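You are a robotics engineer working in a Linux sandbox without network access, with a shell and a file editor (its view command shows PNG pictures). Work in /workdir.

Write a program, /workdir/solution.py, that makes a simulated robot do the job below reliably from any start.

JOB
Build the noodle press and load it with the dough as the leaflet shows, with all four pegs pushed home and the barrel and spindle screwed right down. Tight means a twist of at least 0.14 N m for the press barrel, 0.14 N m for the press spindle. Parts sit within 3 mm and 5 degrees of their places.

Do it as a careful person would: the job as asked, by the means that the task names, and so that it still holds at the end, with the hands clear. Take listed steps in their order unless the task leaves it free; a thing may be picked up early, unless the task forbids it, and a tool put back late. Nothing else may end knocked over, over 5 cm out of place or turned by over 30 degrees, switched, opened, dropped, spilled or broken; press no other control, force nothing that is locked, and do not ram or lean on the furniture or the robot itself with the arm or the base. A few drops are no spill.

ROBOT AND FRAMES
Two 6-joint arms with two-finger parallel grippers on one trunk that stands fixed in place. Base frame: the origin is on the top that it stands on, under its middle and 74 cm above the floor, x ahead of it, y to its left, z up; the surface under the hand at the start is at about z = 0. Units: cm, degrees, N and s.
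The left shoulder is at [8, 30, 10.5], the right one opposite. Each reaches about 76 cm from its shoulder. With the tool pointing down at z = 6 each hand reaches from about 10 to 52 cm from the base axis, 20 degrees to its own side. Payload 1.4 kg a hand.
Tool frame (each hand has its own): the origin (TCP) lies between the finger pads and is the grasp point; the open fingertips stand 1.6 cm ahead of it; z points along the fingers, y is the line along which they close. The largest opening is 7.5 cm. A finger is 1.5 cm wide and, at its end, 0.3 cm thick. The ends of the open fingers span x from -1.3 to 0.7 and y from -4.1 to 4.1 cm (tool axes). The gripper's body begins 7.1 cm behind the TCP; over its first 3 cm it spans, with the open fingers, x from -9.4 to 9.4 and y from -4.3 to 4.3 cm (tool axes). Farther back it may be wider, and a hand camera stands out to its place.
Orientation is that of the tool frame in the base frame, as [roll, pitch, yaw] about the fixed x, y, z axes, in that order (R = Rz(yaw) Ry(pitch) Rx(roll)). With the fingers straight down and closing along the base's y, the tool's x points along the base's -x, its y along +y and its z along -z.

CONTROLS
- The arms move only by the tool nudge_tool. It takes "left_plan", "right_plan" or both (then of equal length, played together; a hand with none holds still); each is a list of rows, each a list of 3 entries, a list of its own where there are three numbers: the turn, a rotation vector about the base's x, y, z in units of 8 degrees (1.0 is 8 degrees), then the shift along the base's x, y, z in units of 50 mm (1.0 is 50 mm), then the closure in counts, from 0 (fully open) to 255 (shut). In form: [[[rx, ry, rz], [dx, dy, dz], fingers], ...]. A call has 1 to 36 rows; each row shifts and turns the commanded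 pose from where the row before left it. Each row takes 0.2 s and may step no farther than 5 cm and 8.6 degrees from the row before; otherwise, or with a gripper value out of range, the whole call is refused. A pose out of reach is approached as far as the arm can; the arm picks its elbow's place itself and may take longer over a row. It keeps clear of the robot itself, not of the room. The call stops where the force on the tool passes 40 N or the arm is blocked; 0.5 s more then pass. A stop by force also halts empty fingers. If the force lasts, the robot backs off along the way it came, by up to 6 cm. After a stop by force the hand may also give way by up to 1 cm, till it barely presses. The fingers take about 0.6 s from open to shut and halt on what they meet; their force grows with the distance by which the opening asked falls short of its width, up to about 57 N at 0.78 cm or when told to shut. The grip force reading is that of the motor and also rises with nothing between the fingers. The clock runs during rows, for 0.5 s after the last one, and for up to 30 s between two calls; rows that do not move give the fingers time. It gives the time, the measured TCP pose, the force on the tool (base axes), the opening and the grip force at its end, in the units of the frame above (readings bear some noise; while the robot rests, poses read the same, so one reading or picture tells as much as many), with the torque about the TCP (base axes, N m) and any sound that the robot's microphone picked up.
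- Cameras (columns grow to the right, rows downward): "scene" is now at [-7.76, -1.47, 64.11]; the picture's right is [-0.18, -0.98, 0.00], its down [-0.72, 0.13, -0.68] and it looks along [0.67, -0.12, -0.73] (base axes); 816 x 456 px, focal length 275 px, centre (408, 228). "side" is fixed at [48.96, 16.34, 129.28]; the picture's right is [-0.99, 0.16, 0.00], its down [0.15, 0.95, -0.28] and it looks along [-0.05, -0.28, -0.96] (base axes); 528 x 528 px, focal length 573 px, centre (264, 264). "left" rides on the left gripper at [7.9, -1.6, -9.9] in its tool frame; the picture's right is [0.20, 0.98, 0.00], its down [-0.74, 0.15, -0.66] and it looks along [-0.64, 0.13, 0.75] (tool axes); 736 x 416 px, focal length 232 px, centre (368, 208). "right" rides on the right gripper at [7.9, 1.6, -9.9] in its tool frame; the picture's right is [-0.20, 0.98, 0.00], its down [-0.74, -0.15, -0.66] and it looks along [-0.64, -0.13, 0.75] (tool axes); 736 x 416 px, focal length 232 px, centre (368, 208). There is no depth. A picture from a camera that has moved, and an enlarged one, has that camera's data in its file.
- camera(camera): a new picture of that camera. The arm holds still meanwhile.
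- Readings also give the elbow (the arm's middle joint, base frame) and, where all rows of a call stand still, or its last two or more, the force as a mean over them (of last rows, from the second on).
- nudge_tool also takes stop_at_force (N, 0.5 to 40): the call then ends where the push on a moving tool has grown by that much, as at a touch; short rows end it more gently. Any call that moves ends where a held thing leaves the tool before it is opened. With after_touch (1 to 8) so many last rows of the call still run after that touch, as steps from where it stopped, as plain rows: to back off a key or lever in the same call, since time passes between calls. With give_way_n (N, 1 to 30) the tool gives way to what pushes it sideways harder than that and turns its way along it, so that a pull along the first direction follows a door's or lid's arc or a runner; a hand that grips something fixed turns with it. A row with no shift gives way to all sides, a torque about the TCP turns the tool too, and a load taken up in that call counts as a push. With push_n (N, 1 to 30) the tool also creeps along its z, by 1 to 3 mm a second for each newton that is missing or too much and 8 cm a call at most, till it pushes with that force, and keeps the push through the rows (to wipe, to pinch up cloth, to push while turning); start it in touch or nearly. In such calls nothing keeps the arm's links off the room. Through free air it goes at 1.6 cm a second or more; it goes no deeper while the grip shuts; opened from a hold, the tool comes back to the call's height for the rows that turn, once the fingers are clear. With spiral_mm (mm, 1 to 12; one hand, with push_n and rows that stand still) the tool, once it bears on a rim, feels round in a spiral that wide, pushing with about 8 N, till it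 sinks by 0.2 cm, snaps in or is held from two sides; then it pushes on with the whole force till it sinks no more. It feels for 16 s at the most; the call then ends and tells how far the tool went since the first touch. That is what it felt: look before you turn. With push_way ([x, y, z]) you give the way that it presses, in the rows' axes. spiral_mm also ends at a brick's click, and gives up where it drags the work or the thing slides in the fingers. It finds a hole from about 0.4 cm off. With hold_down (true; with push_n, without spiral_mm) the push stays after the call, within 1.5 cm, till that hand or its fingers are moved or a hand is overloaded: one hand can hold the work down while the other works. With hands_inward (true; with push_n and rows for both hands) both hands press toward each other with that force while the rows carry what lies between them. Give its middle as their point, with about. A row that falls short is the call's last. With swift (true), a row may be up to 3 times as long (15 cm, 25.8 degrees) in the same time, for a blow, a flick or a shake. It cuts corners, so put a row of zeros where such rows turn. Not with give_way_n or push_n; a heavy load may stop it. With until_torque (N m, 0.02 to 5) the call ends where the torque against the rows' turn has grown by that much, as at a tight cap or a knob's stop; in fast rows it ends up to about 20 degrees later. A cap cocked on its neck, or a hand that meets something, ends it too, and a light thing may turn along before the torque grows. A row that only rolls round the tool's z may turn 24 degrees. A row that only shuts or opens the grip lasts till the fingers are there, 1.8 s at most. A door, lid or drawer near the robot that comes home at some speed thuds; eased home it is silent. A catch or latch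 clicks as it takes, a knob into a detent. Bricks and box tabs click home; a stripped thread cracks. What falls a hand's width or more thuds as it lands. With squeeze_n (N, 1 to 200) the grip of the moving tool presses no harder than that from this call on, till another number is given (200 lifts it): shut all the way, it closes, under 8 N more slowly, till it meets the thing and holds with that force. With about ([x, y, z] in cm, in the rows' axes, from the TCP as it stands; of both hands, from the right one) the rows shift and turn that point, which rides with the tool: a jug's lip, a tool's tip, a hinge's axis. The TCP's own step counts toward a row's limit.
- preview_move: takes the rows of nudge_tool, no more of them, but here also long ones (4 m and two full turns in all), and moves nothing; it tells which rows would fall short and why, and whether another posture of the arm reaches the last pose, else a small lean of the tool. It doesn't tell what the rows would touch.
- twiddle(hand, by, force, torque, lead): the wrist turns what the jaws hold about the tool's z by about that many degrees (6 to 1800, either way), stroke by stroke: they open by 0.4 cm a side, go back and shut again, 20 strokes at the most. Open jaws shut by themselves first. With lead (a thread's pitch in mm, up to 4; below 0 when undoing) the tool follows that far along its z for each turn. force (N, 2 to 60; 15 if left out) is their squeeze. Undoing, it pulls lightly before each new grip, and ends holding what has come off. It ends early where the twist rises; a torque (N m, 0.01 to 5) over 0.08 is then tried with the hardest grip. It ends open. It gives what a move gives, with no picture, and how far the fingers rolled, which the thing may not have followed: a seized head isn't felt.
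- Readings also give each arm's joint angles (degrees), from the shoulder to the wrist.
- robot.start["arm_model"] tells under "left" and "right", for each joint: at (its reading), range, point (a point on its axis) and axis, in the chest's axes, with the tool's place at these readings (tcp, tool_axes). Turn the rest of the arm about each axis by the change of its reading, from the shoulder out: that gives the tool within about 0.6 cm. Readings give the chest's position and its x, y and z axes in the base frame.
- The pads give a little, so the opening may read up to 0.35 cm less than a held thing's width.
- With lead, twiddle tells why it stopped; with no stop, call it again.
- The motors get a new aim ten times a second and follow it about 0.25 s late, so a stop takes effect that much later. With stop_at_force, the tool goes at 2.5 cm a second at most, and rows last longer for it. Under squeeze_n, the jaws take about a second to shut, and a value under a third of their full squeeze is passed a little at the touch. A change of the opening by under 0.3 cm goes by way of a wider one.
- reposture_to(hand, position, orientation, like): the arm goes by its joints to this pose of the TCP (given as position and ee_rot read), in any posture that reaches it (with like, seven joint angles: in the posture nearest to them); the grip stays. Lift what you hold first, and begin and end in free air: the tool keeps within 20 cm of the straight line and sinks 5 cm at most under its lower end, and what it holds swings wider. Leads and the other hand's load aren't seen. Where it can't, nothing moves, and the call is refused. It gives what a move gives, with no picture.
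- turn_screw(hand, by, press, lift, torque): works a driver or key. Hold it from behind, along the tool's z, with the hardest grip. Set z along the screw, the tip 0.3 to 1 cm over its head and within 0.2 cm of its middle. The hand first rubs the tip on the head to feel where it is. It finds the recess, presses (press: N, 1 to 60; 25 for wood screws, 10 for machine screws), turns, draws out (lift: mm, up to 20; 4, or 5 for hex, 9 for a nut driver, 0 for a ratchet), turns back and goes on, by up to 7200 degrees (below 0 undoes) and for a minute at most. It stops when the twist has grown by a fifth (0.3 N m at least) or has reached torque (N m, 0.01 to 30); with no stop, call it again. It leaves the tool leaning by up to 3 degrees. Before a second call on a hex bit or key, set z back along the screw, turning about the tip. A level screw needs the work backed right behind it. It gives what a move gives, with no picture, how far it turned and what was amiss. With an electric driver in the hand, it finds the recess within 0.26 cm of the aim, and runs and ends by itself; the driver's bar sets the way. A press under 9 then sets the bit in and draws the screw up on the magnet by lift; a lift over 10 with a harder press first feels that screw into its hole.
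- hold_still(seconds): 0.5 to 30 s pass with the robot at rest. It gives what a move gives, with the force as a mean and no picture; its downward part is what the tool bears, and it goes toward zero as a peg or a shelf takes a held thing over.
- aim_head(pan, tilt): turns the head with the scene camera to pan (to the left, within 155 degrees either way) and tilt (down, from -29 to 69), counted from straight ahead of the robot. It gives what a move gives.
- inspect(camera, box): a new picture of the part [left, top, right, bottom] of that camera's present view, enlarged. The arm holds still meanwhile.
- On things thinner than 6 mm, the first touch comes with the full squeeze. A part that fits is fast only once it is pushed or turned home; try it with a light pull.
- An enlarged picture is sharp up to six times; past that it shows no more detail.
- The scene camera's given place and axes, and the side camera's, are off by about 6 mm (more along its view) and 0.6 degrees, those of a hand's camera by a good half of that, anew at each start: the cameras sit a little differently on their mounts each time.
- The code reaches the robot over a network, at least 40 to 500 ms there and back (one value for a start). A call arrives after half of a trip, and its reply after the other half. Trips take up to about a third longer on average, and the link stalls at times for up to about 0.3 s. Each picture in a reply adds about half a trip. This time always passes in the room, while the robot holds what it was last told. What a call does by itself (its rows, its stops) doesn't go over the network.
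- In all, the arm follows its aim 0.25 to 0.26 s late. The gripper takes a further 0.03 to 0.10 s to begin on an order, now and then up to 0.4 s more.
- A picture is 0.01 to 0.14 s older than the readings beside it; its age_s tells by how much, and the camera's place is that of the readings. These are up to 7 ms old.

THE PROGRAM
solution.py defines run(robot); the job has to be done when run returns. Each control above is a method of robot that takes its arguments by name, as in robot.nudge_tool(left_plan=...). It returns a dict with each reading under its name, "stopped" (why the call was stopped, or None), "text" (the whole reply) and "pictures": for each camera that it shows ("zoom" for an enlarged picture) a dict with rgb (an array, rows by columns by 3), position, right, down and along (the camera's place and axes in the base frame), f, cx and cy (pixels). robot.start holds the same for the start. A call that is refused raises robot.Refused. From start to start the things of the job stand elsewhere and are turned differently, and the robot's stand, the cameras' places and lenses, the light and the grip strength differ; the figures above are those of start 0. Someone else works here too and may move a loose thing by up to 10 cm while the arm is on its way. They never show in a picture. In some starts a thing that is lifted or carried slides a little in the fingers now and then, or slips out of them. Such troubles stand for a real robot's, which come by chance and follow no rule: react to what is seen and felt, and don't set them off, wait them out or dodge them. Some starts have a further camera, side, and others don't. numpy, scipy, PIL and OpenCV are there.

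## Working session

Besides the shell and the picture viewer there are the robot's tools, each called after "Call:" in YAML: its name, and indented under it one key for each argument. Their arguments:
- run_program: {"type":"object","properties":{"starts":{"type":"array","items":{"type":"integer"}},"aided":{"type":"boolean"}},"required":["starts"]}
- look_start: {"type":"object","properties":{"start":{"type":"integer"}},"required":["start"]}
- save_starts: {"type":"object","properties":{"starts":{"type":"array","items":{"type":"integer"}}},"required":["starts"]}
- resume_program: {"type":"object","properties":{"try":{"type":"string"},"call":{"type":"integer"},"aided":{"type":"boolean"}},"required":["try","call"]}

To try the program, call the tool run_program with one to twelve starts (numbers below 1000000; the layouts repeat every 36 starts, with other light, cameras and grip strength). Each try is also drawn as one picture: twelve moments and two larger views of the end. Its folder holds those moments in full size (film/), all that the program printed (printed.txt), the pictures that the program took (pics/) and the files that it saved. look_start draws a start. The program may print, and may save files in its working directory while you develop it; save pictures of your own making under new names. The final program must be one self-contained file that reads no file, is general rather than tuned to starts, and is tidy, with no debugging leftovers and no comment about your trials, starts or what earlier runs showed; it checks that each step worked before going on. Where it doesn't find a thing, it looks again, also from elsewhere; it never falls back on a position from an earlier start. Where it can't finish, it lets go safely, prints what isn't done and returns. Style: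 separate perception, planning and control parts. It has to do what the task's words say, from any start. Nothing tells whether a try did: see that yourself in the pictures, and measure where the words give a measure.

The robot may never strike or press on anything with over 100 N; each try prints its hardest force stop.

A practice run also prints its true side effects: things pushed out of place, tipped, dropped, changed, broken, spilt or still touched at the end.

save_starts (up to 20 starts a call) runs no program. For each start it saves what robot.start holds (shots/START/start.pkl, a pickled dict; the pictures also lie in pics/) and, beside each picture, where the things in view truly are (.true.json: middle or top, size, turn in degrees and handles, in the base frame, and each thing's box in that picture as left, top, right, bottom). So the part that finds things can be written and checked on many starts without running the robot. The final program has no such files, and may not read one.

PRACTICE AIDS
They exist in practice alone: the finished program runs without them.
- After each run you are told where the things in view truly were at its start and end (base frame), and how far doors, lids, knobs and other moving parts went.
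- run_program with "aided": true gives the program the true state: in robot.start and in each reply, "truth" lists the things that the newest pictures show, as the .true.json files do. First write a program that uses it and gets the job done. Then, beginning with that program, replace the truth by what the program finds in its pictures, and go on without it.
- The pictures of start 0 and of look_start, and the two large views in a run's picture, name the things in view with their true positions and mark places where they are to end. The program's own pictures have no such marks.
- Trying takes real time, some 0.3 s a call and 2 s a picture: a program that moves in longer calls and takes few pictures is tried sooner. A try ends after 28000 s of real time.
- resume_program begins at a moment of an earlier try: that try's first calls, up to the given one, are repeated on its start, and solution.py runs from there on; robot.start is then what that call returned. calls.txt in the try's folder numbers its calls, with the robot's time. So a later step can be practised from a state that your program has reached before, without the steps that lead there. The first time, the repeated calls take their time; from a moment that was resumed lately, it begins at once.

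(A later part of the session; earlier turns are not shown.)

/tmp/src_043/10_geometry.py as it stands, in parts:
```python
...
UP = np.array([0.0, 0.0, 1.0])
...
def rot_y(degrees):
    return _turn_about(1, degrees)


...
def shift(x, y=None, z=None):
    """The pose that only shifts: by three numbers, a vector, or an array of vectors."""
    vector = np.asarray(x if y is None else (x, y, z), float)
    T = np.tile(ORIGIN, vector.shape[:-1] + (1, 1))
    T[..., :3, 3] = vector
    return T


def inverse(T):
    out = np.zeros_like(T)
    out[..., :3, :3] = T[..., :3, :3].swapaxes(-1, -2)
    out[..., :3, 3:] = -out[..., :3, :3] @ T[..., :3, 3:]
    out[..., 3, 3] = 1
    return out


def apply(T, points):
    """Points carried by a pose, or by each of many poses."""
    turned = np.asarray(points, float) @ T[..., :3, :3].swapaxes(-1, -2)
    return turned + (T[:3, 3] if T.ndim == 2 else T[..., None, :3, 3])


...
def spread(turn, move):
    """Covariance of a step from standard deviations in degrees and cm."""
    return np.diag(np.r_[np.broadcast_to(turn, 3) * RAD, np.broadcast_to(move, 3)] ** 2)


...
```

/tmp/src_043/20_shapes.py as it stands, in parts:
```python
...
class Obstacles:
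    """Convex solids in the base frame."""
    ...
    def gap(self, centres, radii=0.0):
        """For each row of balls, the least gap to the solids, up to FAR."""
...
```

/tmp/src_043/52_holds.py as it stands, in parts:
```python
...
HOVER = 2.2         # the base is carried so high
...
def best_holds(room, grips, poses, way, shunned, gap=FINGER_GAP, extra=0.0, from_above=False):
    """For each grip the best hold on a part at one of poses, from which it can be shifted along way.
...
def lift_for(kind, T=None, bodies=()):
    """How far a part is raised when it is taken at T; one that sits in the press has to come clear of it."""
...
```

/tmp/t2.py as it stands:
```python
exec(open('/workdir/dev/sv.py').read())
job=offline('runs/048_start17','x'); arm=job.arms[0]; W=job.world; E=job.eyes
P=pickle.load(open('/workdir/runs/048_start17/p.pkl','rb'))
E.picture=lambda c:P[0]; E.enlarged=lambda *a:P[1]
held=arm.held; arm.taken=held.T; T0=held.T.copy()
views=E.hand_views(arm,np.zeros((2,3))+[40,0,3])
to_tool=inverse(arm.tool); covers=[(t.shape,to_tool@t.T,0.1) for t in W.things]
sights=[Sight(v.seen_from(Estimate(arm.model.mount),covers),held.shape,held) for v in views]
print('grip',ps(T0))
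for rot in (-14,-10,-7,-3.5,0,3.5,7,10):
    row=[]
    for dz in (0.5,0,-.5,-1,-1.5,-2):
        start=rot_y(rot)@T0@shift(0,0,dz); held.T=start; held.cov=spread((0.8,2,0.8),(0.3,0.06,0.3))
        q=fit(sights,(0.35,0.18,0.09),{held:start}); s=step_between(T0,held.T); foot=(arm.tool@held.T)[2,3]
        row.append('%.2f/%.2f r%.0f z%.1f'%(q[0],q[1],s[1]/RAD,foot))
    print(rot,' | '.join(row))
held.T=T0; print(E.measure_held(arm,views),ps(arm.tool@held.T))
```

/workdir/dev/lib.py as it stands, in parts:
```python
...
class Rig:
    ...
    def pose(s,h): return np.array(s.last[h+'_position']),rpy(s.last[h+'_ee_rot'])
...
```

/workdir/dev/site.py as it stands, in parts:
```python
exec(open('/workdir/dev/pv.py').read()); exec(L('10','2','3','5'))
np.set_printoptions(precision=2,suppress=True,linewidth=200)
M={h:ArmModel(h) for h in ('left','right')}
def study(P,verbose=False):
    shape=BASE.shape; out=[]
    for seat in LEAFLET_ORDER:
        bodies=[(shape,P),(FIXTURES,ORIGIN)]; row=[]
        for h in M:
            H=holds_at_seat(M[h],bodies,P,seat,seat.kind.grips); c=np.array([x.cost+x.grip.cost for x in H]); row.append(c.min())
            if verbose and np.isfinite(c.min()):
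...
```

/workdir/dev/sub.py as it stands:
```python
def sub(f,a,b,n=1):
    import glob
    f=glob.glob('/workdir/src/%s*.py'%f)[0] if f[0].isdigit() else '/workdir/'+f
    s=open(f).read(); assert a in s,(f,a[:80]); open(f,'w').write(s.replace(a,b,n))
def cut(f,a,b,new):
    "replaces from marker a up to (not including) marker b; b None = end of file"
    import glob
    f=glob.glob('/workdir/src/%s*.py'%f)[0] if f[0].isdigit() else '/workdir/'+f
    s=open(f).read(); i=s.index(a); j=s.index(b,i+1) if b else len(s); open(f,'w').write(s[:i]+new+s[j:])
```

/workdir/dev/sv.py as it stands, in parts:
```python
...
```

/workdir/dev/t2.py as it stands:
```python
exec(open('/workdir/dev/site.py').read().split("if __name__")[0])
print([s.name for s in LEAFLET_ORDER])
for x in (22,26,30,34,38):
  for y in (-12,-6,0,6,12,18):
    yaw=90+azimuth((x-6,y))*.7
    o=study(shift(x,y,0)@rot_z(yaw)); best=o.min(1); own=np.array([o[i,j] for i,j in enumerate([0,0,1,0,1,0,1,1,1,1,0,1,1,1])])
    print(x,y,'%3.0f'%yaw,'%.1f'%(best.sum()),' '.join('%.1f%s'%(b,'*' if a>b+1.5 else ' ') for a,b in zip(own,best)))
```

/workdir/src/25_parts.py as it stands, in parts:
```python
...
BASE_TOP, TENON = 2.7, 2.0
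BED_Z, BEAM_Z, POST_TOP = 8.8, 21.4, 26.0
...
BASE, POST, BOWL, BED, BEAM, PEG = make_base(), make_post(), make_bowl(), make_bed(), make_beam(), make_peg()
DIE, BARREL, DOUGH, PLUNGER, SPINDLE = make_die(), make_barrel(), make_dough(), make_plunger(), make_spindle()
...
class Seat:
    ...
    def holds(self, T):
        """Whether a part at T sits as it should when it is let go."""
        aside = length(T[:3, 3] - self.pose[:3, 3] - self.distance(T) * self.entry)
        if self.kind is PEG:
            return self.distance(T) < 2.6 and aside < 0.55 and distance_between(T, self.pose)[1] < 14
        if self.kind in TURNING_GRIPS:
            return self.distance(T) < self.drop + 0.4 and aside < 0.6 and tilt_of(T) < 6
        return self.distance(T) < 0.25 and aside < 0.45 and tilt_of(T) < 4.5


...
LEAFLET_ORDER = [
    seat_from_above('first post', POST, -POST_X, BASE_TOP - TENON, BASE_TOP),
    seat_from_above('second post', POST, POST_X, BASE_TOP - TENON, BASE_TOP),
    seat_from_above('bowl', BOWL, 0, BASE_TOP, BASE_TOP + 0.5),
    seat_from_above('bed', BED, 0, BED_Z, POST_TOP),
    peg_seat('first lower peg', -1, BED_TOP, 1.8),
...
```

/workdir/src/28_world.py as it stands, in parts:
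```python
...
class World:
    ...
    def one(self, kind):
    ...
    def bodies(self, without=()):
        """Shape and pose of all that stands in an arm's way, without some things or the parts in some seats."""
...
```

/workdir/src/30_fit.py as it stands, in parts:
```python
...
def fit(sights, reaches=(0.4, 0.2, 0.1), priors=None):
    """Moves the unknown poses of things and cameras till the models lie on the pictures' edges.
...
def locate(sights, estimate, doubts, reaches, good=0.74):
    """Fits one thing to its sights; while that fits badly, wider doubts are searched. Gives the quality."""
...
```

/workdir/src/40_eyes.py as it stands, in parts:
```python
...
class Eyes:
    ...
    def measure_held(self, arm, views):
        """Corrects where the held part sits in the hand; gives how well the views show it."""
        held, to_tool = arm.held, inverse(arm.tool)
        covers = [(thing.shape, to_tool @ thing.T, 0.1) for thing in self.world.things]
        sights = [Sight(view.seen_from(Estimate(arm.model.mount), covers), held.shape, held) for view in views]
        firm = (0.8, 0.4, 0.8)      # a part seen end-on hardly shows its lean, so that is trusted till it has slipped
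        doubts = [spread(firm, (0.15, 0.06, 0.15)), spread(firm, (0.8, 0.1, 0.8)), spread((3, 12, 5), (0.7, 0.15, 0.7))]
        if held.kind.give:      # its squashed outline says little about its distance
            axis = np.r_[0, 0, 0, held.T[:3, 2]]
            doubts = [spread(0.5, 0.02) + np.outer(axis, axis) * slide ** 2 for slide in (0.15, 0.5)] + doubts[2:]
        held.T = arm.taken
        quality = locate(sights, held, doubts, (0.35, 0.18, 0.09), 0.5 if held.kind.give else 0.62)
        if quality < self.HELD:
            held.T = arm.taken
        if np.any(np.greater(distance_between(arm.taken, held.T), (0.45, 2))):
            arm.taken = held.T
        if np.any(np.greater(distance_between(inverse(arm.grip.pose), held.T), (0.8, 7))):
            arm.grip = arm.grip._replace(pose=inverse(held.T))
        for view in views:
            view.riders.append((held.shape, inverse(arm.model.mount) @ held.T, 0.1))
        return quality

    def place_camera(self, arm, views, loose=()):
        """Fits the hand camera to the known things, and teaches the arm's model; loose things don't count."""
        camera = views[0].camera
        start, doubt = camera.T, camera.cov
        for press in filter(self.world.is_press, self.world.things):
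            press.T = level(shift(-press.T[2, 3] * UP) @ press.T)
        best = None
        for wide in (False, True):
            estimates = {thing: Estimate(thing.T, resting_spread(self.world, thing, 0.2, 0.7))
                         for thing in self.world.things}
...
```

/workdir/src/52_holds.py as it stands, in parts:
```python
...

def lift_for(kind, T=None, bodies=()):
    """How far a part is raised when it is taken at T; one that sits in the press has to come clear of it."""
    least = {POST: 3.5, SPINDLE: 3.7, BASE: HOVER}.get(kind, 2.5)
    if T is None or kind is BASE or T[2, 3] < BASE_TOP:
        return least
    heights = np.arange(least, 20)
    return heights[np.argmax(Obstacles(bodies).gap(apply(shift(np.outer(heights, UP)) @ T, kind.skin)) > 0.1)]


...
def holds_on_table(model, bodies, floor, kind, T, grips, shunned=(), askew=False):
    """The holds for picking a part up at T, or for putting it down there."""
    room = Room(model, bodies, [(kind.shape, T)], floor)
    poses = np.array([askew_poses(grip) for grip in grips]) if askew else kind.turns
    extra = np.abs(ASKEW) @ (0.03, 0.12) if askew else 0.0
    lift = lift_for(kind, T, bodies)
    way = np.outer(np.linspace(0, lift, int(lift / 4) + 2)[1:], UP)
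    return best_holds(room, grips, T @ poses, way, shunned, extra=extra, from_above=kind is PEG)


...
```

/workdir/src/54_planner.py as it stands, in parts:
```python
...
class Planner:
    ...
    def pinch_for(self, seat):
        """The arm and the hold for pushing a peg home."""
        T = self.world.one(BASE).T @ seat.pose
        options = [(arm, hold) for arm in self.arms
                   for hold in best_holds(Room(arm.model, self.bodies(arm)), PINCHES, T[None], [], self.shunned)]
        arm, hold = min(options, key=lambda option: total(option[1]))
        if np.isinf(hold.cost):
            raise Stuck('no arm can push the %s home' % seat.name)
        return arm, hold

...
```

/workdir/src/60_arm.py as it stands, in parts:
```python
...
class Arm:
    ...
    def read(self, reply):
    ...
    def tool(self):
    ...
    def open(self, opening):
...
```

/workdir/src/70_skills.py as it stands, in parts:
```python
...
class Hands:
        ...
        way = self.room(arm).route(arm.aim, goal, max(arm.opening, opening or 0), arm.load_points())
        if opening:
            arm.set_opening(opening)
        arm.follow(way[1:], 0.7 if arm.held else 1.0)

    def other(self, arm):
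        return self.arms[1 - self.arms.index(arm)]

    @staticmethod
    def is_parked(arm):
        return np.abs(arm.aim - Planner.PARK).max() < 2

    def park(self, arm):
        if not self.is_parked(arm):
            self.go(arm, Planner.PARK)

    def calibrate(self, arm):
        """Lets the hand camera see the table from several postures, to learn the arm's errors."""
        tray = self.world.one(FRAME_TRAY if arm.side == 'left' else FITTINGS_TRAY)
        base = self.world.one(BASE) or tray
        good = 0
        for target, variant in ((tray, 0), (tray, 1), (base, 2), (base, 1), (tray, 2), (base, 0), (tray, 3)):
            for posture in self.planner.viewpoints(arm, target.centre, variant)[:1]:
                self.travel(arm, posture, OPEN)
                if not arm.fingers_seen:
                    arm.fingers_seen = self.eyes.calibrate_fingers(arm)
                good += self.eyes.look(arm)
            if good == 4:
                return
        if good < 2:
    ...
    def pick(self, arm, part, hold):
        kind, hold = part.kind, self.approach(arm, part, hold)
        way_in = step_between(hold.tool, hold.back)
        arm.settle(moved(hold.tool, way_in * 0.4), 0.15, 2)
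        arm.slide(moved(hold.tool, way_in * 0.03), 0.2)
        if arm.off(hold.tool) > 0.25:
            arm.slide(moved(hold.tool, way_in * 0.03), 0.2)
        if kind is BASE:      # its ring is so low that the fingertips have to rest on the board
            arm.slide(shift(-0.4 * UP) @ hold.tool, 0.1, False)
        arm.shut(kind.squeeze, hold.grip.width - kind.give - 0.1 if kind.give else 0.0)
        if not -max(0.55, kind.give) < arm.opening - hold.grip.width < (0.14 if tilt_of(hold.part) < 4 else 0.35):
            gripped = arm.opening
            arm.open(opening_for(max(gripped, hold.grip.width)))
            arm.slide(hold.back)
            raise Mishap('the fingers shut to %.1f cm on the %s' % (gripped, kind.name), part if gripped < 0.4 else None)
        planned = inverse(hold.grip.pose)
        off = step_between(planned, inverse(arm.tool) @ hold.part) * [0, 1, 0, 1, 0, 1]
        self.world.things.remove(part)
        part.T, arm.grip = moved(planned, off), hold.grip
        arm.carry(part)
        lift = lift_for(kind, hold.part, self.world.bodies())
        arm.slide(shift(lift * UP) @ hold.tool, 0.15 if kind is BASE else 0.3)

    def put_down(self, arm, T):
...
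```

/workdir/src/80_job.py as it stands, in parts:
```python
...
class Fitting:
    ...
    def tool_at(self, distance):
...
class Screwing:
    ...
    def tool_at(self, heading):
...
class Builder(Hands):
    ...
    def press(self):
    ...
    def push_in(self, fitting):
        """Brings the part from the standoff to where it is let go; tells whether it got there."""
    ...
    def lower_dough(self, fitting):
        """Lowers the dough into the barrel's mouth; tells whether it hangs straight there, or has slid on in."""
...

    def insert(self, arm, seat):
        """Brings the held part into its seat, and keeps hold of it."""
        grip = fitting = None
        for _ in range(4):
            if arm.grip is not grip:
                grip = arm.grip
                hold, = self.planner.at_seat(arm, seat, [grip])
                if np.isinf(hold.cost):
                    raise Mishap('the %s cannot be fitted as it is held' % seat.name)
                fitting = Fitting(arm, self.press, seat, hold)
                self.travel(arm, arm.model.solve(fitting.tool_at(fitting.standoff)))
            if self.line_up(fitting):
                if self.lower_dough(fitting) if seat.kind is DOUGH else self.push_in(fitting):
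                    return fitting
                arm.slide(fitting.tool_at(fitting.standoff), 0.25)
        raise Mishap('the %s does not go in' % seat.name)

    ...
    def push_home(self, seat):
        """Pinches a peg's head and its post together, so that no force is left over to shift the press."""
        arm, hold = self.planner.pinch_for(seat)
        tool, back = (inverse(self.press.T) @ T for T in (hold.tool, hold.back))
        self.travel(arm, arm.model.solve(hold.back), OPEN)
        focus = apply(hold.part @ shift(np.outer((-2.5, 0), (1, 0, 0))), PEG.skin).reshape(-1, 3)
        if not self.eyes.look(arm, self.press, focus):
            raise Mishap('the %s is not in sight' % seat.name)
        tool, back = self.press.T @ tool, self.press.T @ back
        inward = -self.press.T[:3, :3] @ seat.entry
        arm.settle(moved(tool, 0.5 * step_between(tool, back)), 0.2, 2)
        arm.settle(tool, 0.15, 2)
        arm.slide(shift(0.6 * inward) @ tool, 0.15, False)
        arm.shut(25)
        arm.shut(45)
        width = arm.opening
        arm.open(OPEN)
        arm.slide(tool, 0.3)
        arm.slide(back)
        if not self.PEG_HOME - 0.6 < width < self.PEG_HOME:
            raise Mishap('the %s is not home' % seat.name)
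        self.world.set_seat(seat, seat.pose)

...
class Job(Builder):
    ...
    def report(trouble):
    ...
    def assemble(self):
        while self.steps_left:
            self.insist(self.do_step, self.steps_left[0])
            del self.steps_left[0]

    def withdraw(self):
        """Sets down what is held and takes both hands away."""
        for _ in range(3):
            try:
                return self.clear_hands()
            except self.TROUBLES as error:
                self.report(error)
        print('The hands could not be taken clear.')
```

```bash
cd /workdir; grep -h "TRUTH\|believed\|  BAR" runs/047_start{2,13,7,22}/log.txt | grep -v "lower peg\|after barrel\|fitted beam" | cut -c1-330
```

```text
#427 t874 TRUTH before lowering yaw 80 barrel(0.00 0.00 13.7 y-33 t0) dough(-0.03 0.20 18.6 y-84 t0)
#427 t874    believed (0.01 0.01 17.10 y-74.9 t0.3) tool heading -75.29
#431 t876 TRUTH lowered yaw 80 barrel(0.00 0.00 13.7 y-33 t0) dough(0.05 0.31 17.3 y-84 t1)
#540 t1087 TRUTH after first upper peg yaw 80 beam(0.00 0.00 22.4 y-1 t0) bed(0.00 0.00 10.1 y-1 t0) peg(-8.04 0.11 24.3 y-1 t0) peg(-8.06 0.20 11.5 y-1 t0) peg(8.04 -0.11 11.5 y-1 t0) post(-8.04 0.11 13.4 y-1 t0) post(8.04 -0.11 13.4 y-1 t0)
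#598 t1191 TRUTH after second upper peg yaw 80 beam(0.00 0.00 22.4 y-1 t0) bed(0.00 0.00 10.1 y-1 t0) peg(-8.04 0.11 24.3 y-1 t0) peg(-8.06 0.20 11.5 y-1 t0) peg(8.02 -0.01 24.3 y-1 t0) peg(8.04 -0.11 11.5 y-1 t0) post(-8.04 0.11 13.4 y-1 t0) post(8.04 -0.11 13.4 y-1 t0)
#602 t1200   BAR -60:130*0.45 -12:84*0.36 -6:87*0.32 0:90*0.78 6:104*0.49 12:121*0.39
#605 t1202   BAR -12:85*0.36 -6:89*0.34 0:98*0.76 6:119*0.43 12:135*0.33 54:168*0.46 60:155*0.49 66:154*0.46
#628 t1250 TRUTH fitted spindle yaw 80 beam(-0.12 0.08 22.4 y-1 t0) bed(0.00 0.00 10.1 y-1 t0) peg(-8.14 0.09 24.3 y-1 t0) peg(-8.16 0.19 11.5 y-1 t0) peg(8.02 -0.01 24.3 y-1 t0) peg(8.04 -0.11 11.5 y-1 t0) post(-8.04 0.11 13.4 y-1 t0) post(7.92 -0.02 13.4 y-1 t0)
#728 t1464 TRUTH after spindle yaw 79 barrel(0.00 0.00 13.7 y-32 t0) beam(0.00 0.00 22.4 y+0 t0) bed(0.00 0.00 10.1 y-0 t0) peg(-8.04 -0.03 24.3 y-0 t0) peg(-8.06 0.06 11.5 y-0 t0) peg(8.04 0.03 11.5 y+0 t0) peg(8.04 0.03 24.3 y+0 t0) post(-8.04 -0.03 13.4 y+0 t0) post(8.04 0.03 13.4 y+0 t0) spindle(0.00 0.00 24.2 y+2 t0)
#407 t771 TRUTH before lowering yaw 82 barrel(0.00 0.00 13.7 y-86 t0) dough(-0.03 0.20 18.6 y+8 t1)
#407 t771    believed (-0.06 0.00 17.13 y-74.7 t0.3) tool heading -75.24
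#411 t773 TRUTH lowered yaw 82 barrel(0.00 0.00 13.7 y-86 t0) dough(0.07 0.21 17.2 y+8 t1)
#509 t933 TRUTH after first upper peg yaw 82 beam(0.00 0.00 22.4 y-1 t0) bed(0.00 0.00 10.1 y-1 t0) peg(-7.99 0.09 11.5 y-1 t0) peg(-7.99 0.09 24.3 y+0 t0) peg(8.10 -0.17 11.5 y-1 t0) post(-7.99 0.09 13.4 y+0 t0) post(8.09 -0.07 13.4 y-1 t0)
#561 t1028 TRUTH after second upper peg yaw 82 beam(0.00 0.00 22.4 y-1 t0) bed(0.00 0.00 10.1 y-1 t0) peg(-7.99 0.09 11.5 y-1 t0) peg(-7.99 0.09 24.3 y+0 t0) peg(7.99 -0.09 24.3 y-1 t0) peg(8.10 -0.17 11.5 y-1 t0) post(-7.99 0.09 13.4 y+0 t0) post(7.99 -0.09 13.4 y-1 t0)
#565 t1036   BAR -90:155*0.57 -84:166*0.50 -78:160*0.49 -72:158*0.52 -66:160*0.53 -60:152*0.46 -12:68*0.15 -6:68*0.20 0:68*0.85 6:72*0.29 12:82*0.25 36:137*0.52 42:146*0.55 48:152*0.53 54:159*0.55 60:158*0.55 66:162*0.55 72:166*0.58 78:155*0.60 84:156*0.59
#588 t1076 TRUTH fitted spindle yaw 82 beam(0.00 0.00 22.4 y-1 t0) bed(0.00 0.00 10.1 y-1 t0) peg(-7.99 0.09 11.5 y-1 t0) peg(-7.99 0.09 24.3 y+0 t0) peg(8.09 -0.07 24.3 y-1 t0) peg(8.10 -0.17 11.5 y-1 t0) post(-7.99 0.09 13.4 y+0 t0) post(7.99 -0.09 13.4 y-1 t0)
#687 t1280 TRUTH after spindle yaw 82 barrel(0.10 0.01 13.7 y-86 t0) beam(0.10 0.01 22.4 y+0 t0) bed(0.10 0.01 10.1 y-1 t0) peg(-7.98 -0.01 24.3 y+0 t0) peg(-7.99 0.09 11.5 y-1 t0) peg(8.09 -0.07 11.5 y-1 t0) peg(8.19 -0.06 24.3 y+1 t0) post(-7.99 0.09 13.4 y+0 t0) post(8.09 -0.07 13.4 y-1 t0) spindle(0.10 0.01 24.2 y+0 t0)
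#414 t810 TRUTH before lowering yaw 107 barrel(-0.10 0.03 13.7 y-83 t0) dough(-0.07 0.12 18.7 y+73 t1)
#414 t810    believed (-0.06 0.04 17.14 y-104.9 t0.2) tool heading -105.00
#418 t812 TRUTH lowered yaw 107 barrel(-0.10 0.03 13.7 y-83 t0) dough(0.06 0.19 17.2 y+72 t1)
#501 t955 TRUTH after first upper peg yaw 107 beam(0.00 0.00 22.4 y+0 t0) bed(-0.10 0.03 10.1 y+0 t0) peg(-8.07 -0.04 24.3 y+0 t0) peg(-8.13 0.08 11.5 y-1 t0) peg(8.04 -0.05 11.5 y+0 t0) post(-8.04 0.05 13.4 y+1 t0) post(7.94 -0.02 13.4 y-1 t0)
#541 t1033 TRUTH after second upper peg yaw 107 beam(0.00 0.00 22.4 y+0 t0) bed(0.00 0.00 10.1 y-1 t0) peg(-8.07 -0.04 24.3 y+0 t0) peg(-8.13 0.08 11.5 y-1 t0) peg(8.01 -0.15 24.3 y-1 t0) peg(8.04 -0.05 11.5 y-1 t0) post(-8.04 0.05 13.4 y+0 t0) post(7.94 -0.02 13.4 y+0 t0)
#545 t1046   BAR -90:155*0.51 -84:159*0.55 -78:158*0.53 -72:166*0.51 -66:160*0.50 -60:159*0.49 -12:82*0.29 -6:74*0.20 0:72*0.82 6:68*0.20 12:70*0.20 36:104*0.47 84:165*0.45
#619 t1184   BAR -12:94*0.21 -6:91*0.33 0:86*0.83 6:84*0.23 12:82*0.26
#622 t1187   BAR -12:132*0.22 -6:119*0.40 0:94*0.76 6:91*0.33 12:86*0.32
#645 t1229 TRUTH fitted spindle yaw 107 beam(0.03 0.10 22.4 y+0 t0) bed(0.00 0.00 10.1 y+0 t0) peg(-8.07 -0.04 11.5 y+0 t0) peg(-8.16 -0.01 24.3 y+0 t0) peg(8.07 0.04 11.5 y+0 t0) peg(8.07 0.04 24.3 y+0 t0) post(-7.97 -0.07 13.4 y+0 t0) post(7.97 0.07 13.4 y+0 t0)
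#749 t1454 TRUTH after spindle yaw 107 barrel(0.00 0.00 13.7 y-83 t0) beam(0.00 0.00 22.4 y+0 t0) bed(0.00 0.00 10.1 y+0 t0) peg(-8.13 0.08 11.5 y-1 t0) peg(-8.29 -0.08 24.3 y+0 t0) peg(8.04 -0.05 11.5 y+0 t0) peg(8.04 -0.05 24.3 y+0 t0) post(-8.04 0.05 13.4 y-1 t0) post(8.04 -0.05 13.4 y+0 t0) spindle(0.00 0.00 24.2 y-8 t0)
#439 t822 TRUTH before lowering yaw 104 barrel(0.00 0.00 13.7 y+32 t0) dough(0.02 0.10 18.6 y-14 t1)
#439 t822    believed (-0.01 0.01 17.12 y-90.0 t0.2) tool heading -90.03
#443 t824 TRUTH lowered yaw 104 barrel(0.00 0.00 13.7 y+32 t0) dough(0.02 0.10 17.2 y-14 t0)
#549 t1010 TRUTH after first upper peg yaw 104 beam(0.00 0.00 22.4 y+0 t0) bed(0.00 0.00 10.1 y+0 t0) peg(-8.05 -0.05 24.3 y+0 t0) peg(-8.08 -0.15 11.5 y+1 t0) peg(8.03 -0.04 11.5 y+0 t0) post(-8.05 -0.05 13.4 y+1 t0) post(7.96 0.08 13.4 y+0 t0)
#600 t1098 TRUTH after second upper peg yaw 104 beam(0.00 0.00 22.4 y+0 t0) bed(0.00 0.00 10.1 y+0 t0) peg(-8.05 -0.05 24.3 y+0 t0) peg(-8.08 -0.15 11.5 y+1 t0) peg(8.03 -0.04 11.5 y+0 t0) peg(8.03 -0.04 24.3 y+0 t0) post(-8.05 -0.05 13.4 y+1 t0) post(7.96 0.08 13.4 y+0 t0)
#603 t1104   BAR -90:158*0.52 -84:156*0.57 -78:148*0.56 -72:142*0.55 -66:128*0.50 -60:109*0.52 -12:80*0.37 -6:84*0.50 0:93*0.86 6:111*0.57 12:133*0.48 18:144*0.52 24:152*0.50 30:156*0.50 36:159*0.53 42:159*0.54 48:165*0.56 54:160*0.55 60:156*0.54 66:156*0.55 72:167*0.54 78:163*0.52 84:159*0.53
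#629 t1160 TRUTH fitted spindle yaw 104 beam(0.02 0.10 22.4 y+0 t0) bed(0.00 0.00 10.1 y+0 t0) peg(-8.03 0.04 24.3 y+0 t0) peg(-8.05 -0.05 11.5 y+1 t0) peg(8.05 0.05 24.3 y+0 t0) peg(8.15 0.03 11.5 y+0 t0) post(-7.96 -0.08 13.4 y+0 t0) post(8.05 0.05 13.4 y+0 t0)
#735 t1382 TRUTH after spindle yaw 104 barrel(0.00 0.00 13.7 y+32 t0) beam(-0.02 -0.10 22.4 y+0 t0) bed(0.00 0.00 10.1 y+0 t0) peg(-8.15 -0.03 11.5 y+1 t0) peg(-8.15 -0.03 24.3 y+2 t0) peg(8.03 -0.04 11.5 y+0 t0) peg(8.03 -0.04 24.3 y+0 t0) post(-8.05 -0.05 13.4 y+0 t0) post(7.93 -0.02 13.4 y+0 t0) spindle(-0.02 -0.10 24.2 y-2 t
```

```bash
cd /workdir; export OMP_NUM_THREADS=1; cat > /tmp/e5.py <<'EOF'
exec(open('/workdir/dev/sub.py').read())
# 1 slid search
sub('40','''        quality = locate(sights, held, doubts, (0.35, 0.18, 0.09), 0.5 if held.kind.give else 0.62)
        if quality < self.HELD:
''','''        good = 0.5 if held.kind.give else 0.62
        quality = locate(sights, held, doubts, (0.35, 0.18, 0.09), good)
        if quality < good + 0.12:
            quality = self.find_slid(arm, sights, quality)
        if quality < self.HELD:
''')
sub('40','''    def place_camera(self, arm, views, loose=()):
''','''    @staticmethod
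    def find_slid(arm, sights, quality):
        """Tries the poses to which the held part may have slid and swung, and keeps one that fits clearly better."""
        held, down = arm.held, -arm.tool[2, :3] * (1, 0, 1)
        results = [(quality, held.T)]
        for slide, swing in itertools.product((0.5, 1.0, 1.5, 2.0), (-7, 0, 7)):
            held.T, held.cov = shift(slide * down) @ rot_y(swing) @ arm.taken, spread((0.8, 2, 0.8), (0.3, 0.06, 0.3))
            results.append((fit(sights, (0.35, 0.18, 0.09))[-1] - 0.07, held.T))
        quality, held.T = max(results, key=lambda result: result[0])
        held.cov = None
        return quality

    def place_camera(self, arm, views, loose=()):
''')
# 2 draw back
sub('80','''    def insert(self, arm, seat):
''','''    @staticmethod
    def draw_back(fitting):
        """Takes a blocked part back to the standoff; tells whether it came. One that sticks is left where it was."""
        arm, blocked = fitting.arm, fitting.distance()
        for distance in np.linspace(blocked, fitting.standoff, int((fitting.standoff - blocked) / 1.5) + 2)[1:]:
            arm.slide(fitting.tool_at(distance), 0.25, False)
            if fitting.distance() < distance - 0.7:
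                arm.slide(fitting.tool_at(blocked), 0.15, False)
                return False
        return True

    def insert(self, arm, seat):
''')
sub('80','''                if self.lower_dough(fitting) if seat.kind is DOUGH else self.push_in(fitting):
                    return fitting
                arm.slide(fitting.tool_at(fitting.standoff), 0.25)
''','''                entered = self.lower_dough(fitting) if seat.kind is DOUGH else self.push_in(fitting)
                if entered or not self.draw_back(fitting):
                    return fitting
''')
# 3 pegs
sub('25',"self.distance(T) < 2.6 and","self.distance(T) < 2.95 and")
sub('54','''        T = self.world.one(BASE).T @ seat.pose
        options = [(arm, hold) for arm in self.arms
                   for hold in best_holds(''','''        outward = max(seat.distance(self.world.seated[seat]) - 2.0, 0) * seat.entry
        T = self.world.one(BASE).T @ shift(outward) @ seat.pose
        options = [(arm, hold) for arm in self.arms
                   for hold in best_holds(''')
sub('80','''        inward = -self.press.T[:3, :3] @ seat.entry
''','''        inward = -self.press.T[:3, :3] @ seat.entry
''')
sub('80','''        tool, back = (inverse(self.press.T) @ T for T in (hold.tool, hold.back))
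''','''        tool, back, peg = (inverse(self.press.T) @ T for T in (hold.tool, hold.back, hold.part))
''')
sub('80',"arm.slide(shift(0.6 * inward) @ tool, 0.15, False)","arm.slide(shift((0.6 + seat.distance(peg)) * inward) @ tool, 0.15, False)")
cut('52','def lift_for(','ASKEW =','''def lift_for(kind):
    """How far a part is raised from the table."""
    return {POST: 3.5, SPINDLE: 3.7, BASE: HOVER}.get(kind, 2.5)


def way_up(kind, T, bodies):
    """The shifts by which a part is taken up from T. It has to come clear of the press; a peg first leaves its post."""
    if kind is BASE or T[2, 3] < BASE_TOP:
        return [lift_for(kind) * UP]
    obstacles, skin = Obstacles(bodies), apply(T, kind.skin)
    pulls = np.outer(np.arange(0, 4.5 if kind is PEG else 0.1, 0.5), -T[:3, 0])
    pull = pulls[np.argmax(obstacles.gap(skin + pulls[:, None] + 1.2 * UP) > 0.4)]
    lifts = pull + np.outer(np.arange(lift_for(kind), 20), UP)
    lift = lifts[np.argmax(obstacles.gap(skin + lifts[:, None]) > 0.1)]
    return [pull, lift] if pull.any() else [lift]


''')
sub('52','''    lift = lift_for(kind, T, bodies)
    way = np.outer(np.linspace(0, lift, int(lift / 4) + 2)[1:], UP)
''','''    *pull, lift = way_up(kind, T, bodies)
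    way = [*pull, *np.linspace(sum(pull, 0 * UP), lift, int(lift[2] / 4) + 2)[1:]]
''')
sub('70','''        lift = lift_for(kind, hold.part, self.world.bodies())
        arm.slide(shift(lift * UP) @ hold.tool, 0.15 if kind is BASE else 0.3)
''','''        for offset in way_up(kind, hold.part, self.world.bodies()):
            arm.slide(shift(offset) @ hold.tool, 0.15 if kind is BASE else 0.3)
''')
# 4 re-pinch
sub('80','''            del self.steps_left[0]
''','''            del self.steps_left[0]
        self.secure_pegs()

    def secure_pegs(self):
        """Pushes the upper pegs home once more, since turning the spindle works them loose."""
        for seat in LEAFLET_ORDER:
            if seat.kind is PEG and seat.pose[2, 3] > BEAM_Z:
                try:
                    self.push_home(seat)
                except self.TROUBLES as error:
                    self.report(error)
''')
EOF
python /tmp/e5.py; grep -n "lift_for" src/*.py; python /tmp/t2.py | tail -1; grep -n "class Obstacles" -A45 src/*.py | head -80;  grep -B8 -A3 "spindle does not sit right" runs/0[34]*/log.txt | cut -c1-220 | grep -v "   mv"
```

```text
src/52_holds.py:62:def lift_for(kind):
src/52_holds.py:70:        return [lift_for(kind) * UP]
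src/52_holds.py:74:    lifts = pull + np.outer(np.arange(lift_for(kind), 20), UP)
src/70_skills.py:161:            self.travel(arm, arm.model.solve(shift(lift_for(part.kind) * UP) @ hold.tool))
0.6797770791159272 (39.91 -1.92 2.66 y-102.8 t7.4)
src/20_shapes.py:184:class Obstacles:
src/20_shapes.py-185-    """Convex solids in the base frame."""
src/20_shapes.py-186-    FAR = 3.0
src/20_shapes.py-187-
src/20_shapes.py-188-    def __init__(self, bodies):
src/20_shapes.py-189-        corners = [apply(T, points) for shape, T in bodies for points in shape.corners]
src/20_shapes.py-190-        self.planes = [planes @ inverse(T) for shape, T in bodies for planes in shape.planes]
src/20_shapes.py-191-        self.low = np.array([points.min(0) for points in corners]).reshape(-1, 3)
src/20_shapes.py-192-        self.high = np.array([points.max(0) for points in corners]).reshape(-1, 3)
src/20_shapes.py-193-
src/20_shapes.py-194-    def gap(self, centres, radii=0.0):
src/20_shapes.py-195-        """For each row of balls, the least gap to the solids, up to FAR."""
src/20_shapes.py-196-        gaps = np.full(len(centres), self.FAR)
src/20_shapes.py-197-        reach = self.FAR + np.max(radii)
src/20_shapes.py-198-        low, high = centres.min(1) - reach, centres.max(1) + reach
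src/20_shapes.py-199-        near = np.all((low[:, None] < self.high) & (high[:, None] > self.low), -1)
src/20_shapes.py-200-        for k in np.flatnonzero(near.any(0)):
src/20_shapes.py-201-            rows, planes = near[:, k], self.planes[k].astype(np.float32)
src/20_shapes.py-202-            points = centres[rows].astype(np.float32)
src/20_shapes.py-203-            outside = (planes[:, :3] @ points.reshape(-1, 3).T + planes[:, 3:]).max(0).reshape(len(points), -1)
src/20_shapes.py-204-            gaps[rows] = np.minimum(gaps[rows], (outside - radii).min(1))
src/20_shapes.py-205-        return gaps
runs/039_start1/log.txt-#804 t1874  PUSHED spindle True dist 0.94
runs/039_start1/log.txt-#811 t1886   CHECK k0811 spindle q mera=0.60 sure=0.57 sure=0.75 NONE
runs/039_start1/log.txt:#811 t1886 MISHAP Mishap the spindle does not sit right fit_part < do_step < insist
runs/039_start1/log.txt-#823 t1895   REVIEW missing ['spindle'] cpu 0.1
```

```bash
cd /workdir && ls src dev && wc -l src/*.py && ls runs | tail -8 && cat dev/b.sh
```

```text
dev:
armdata.pkl
b.sh
det.py
det2.py
dry.py
dry2.py
dry3.py
e1.py
e2.py
e3.py
e4.py
e_dough.py
f1.py
f2.py
f3.py
f4.py
f5.py
f6.py
f7.py
f8.py
f9.py
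harness.py
inject.py
k.py
kin.py
l.sh
lib.py
m1.py
m2.py
m3.py
maps.py
match.py
mk.sh
off.py
pano.py
pfit.py
pv.py
r1.py
r2.py
r3.py
r4.py
r5.py
sheet.py
site.py
sub.py
sv.py
t1.py
t2.py
t3.py
t4.py
t5.py
t6.py
t7.py
tl.py

src:
10_geometry.py
20_shapes.py
22_hand.py
25_parts.py
28_world.py
30_fit.py
32_finder.py
35_calibration.py
40_eyes.py
50_room.py
52_holds.py
54_planner.py
60_arm.py
70_skills.py
80_job.py
90_run.py
   155 src/10_geometry.py
   205 src/20_shapes.py
   140 src/22_hand.py
   328 src/25_parts.py
   148 src/28_world.py
   284 src/30_fit.py
   200 src/32_finder.py
    74 src/35_calibration.py
   316 src/40_eyes.py
   218 src/50_room.py
   105 src/52_holds.py
   354 src/54_planner.py
   198 src/60_arm.py
   186 src/70_skills.py
   451 src/80_job.py
    11 src/90_run.py
  3373 total
046_start2
047_start13
047_start17
047_start2
047_start22
047_start24
047_start7
048_start17
#!/bin/sh
# builds solution.py from src, the harness and a dev script
cd /workdir; cat src/*.py dev/harness.py "$@" > solution.py; python -c "import ast;ast.parse(open('/workdir/solution.py').read())"
```

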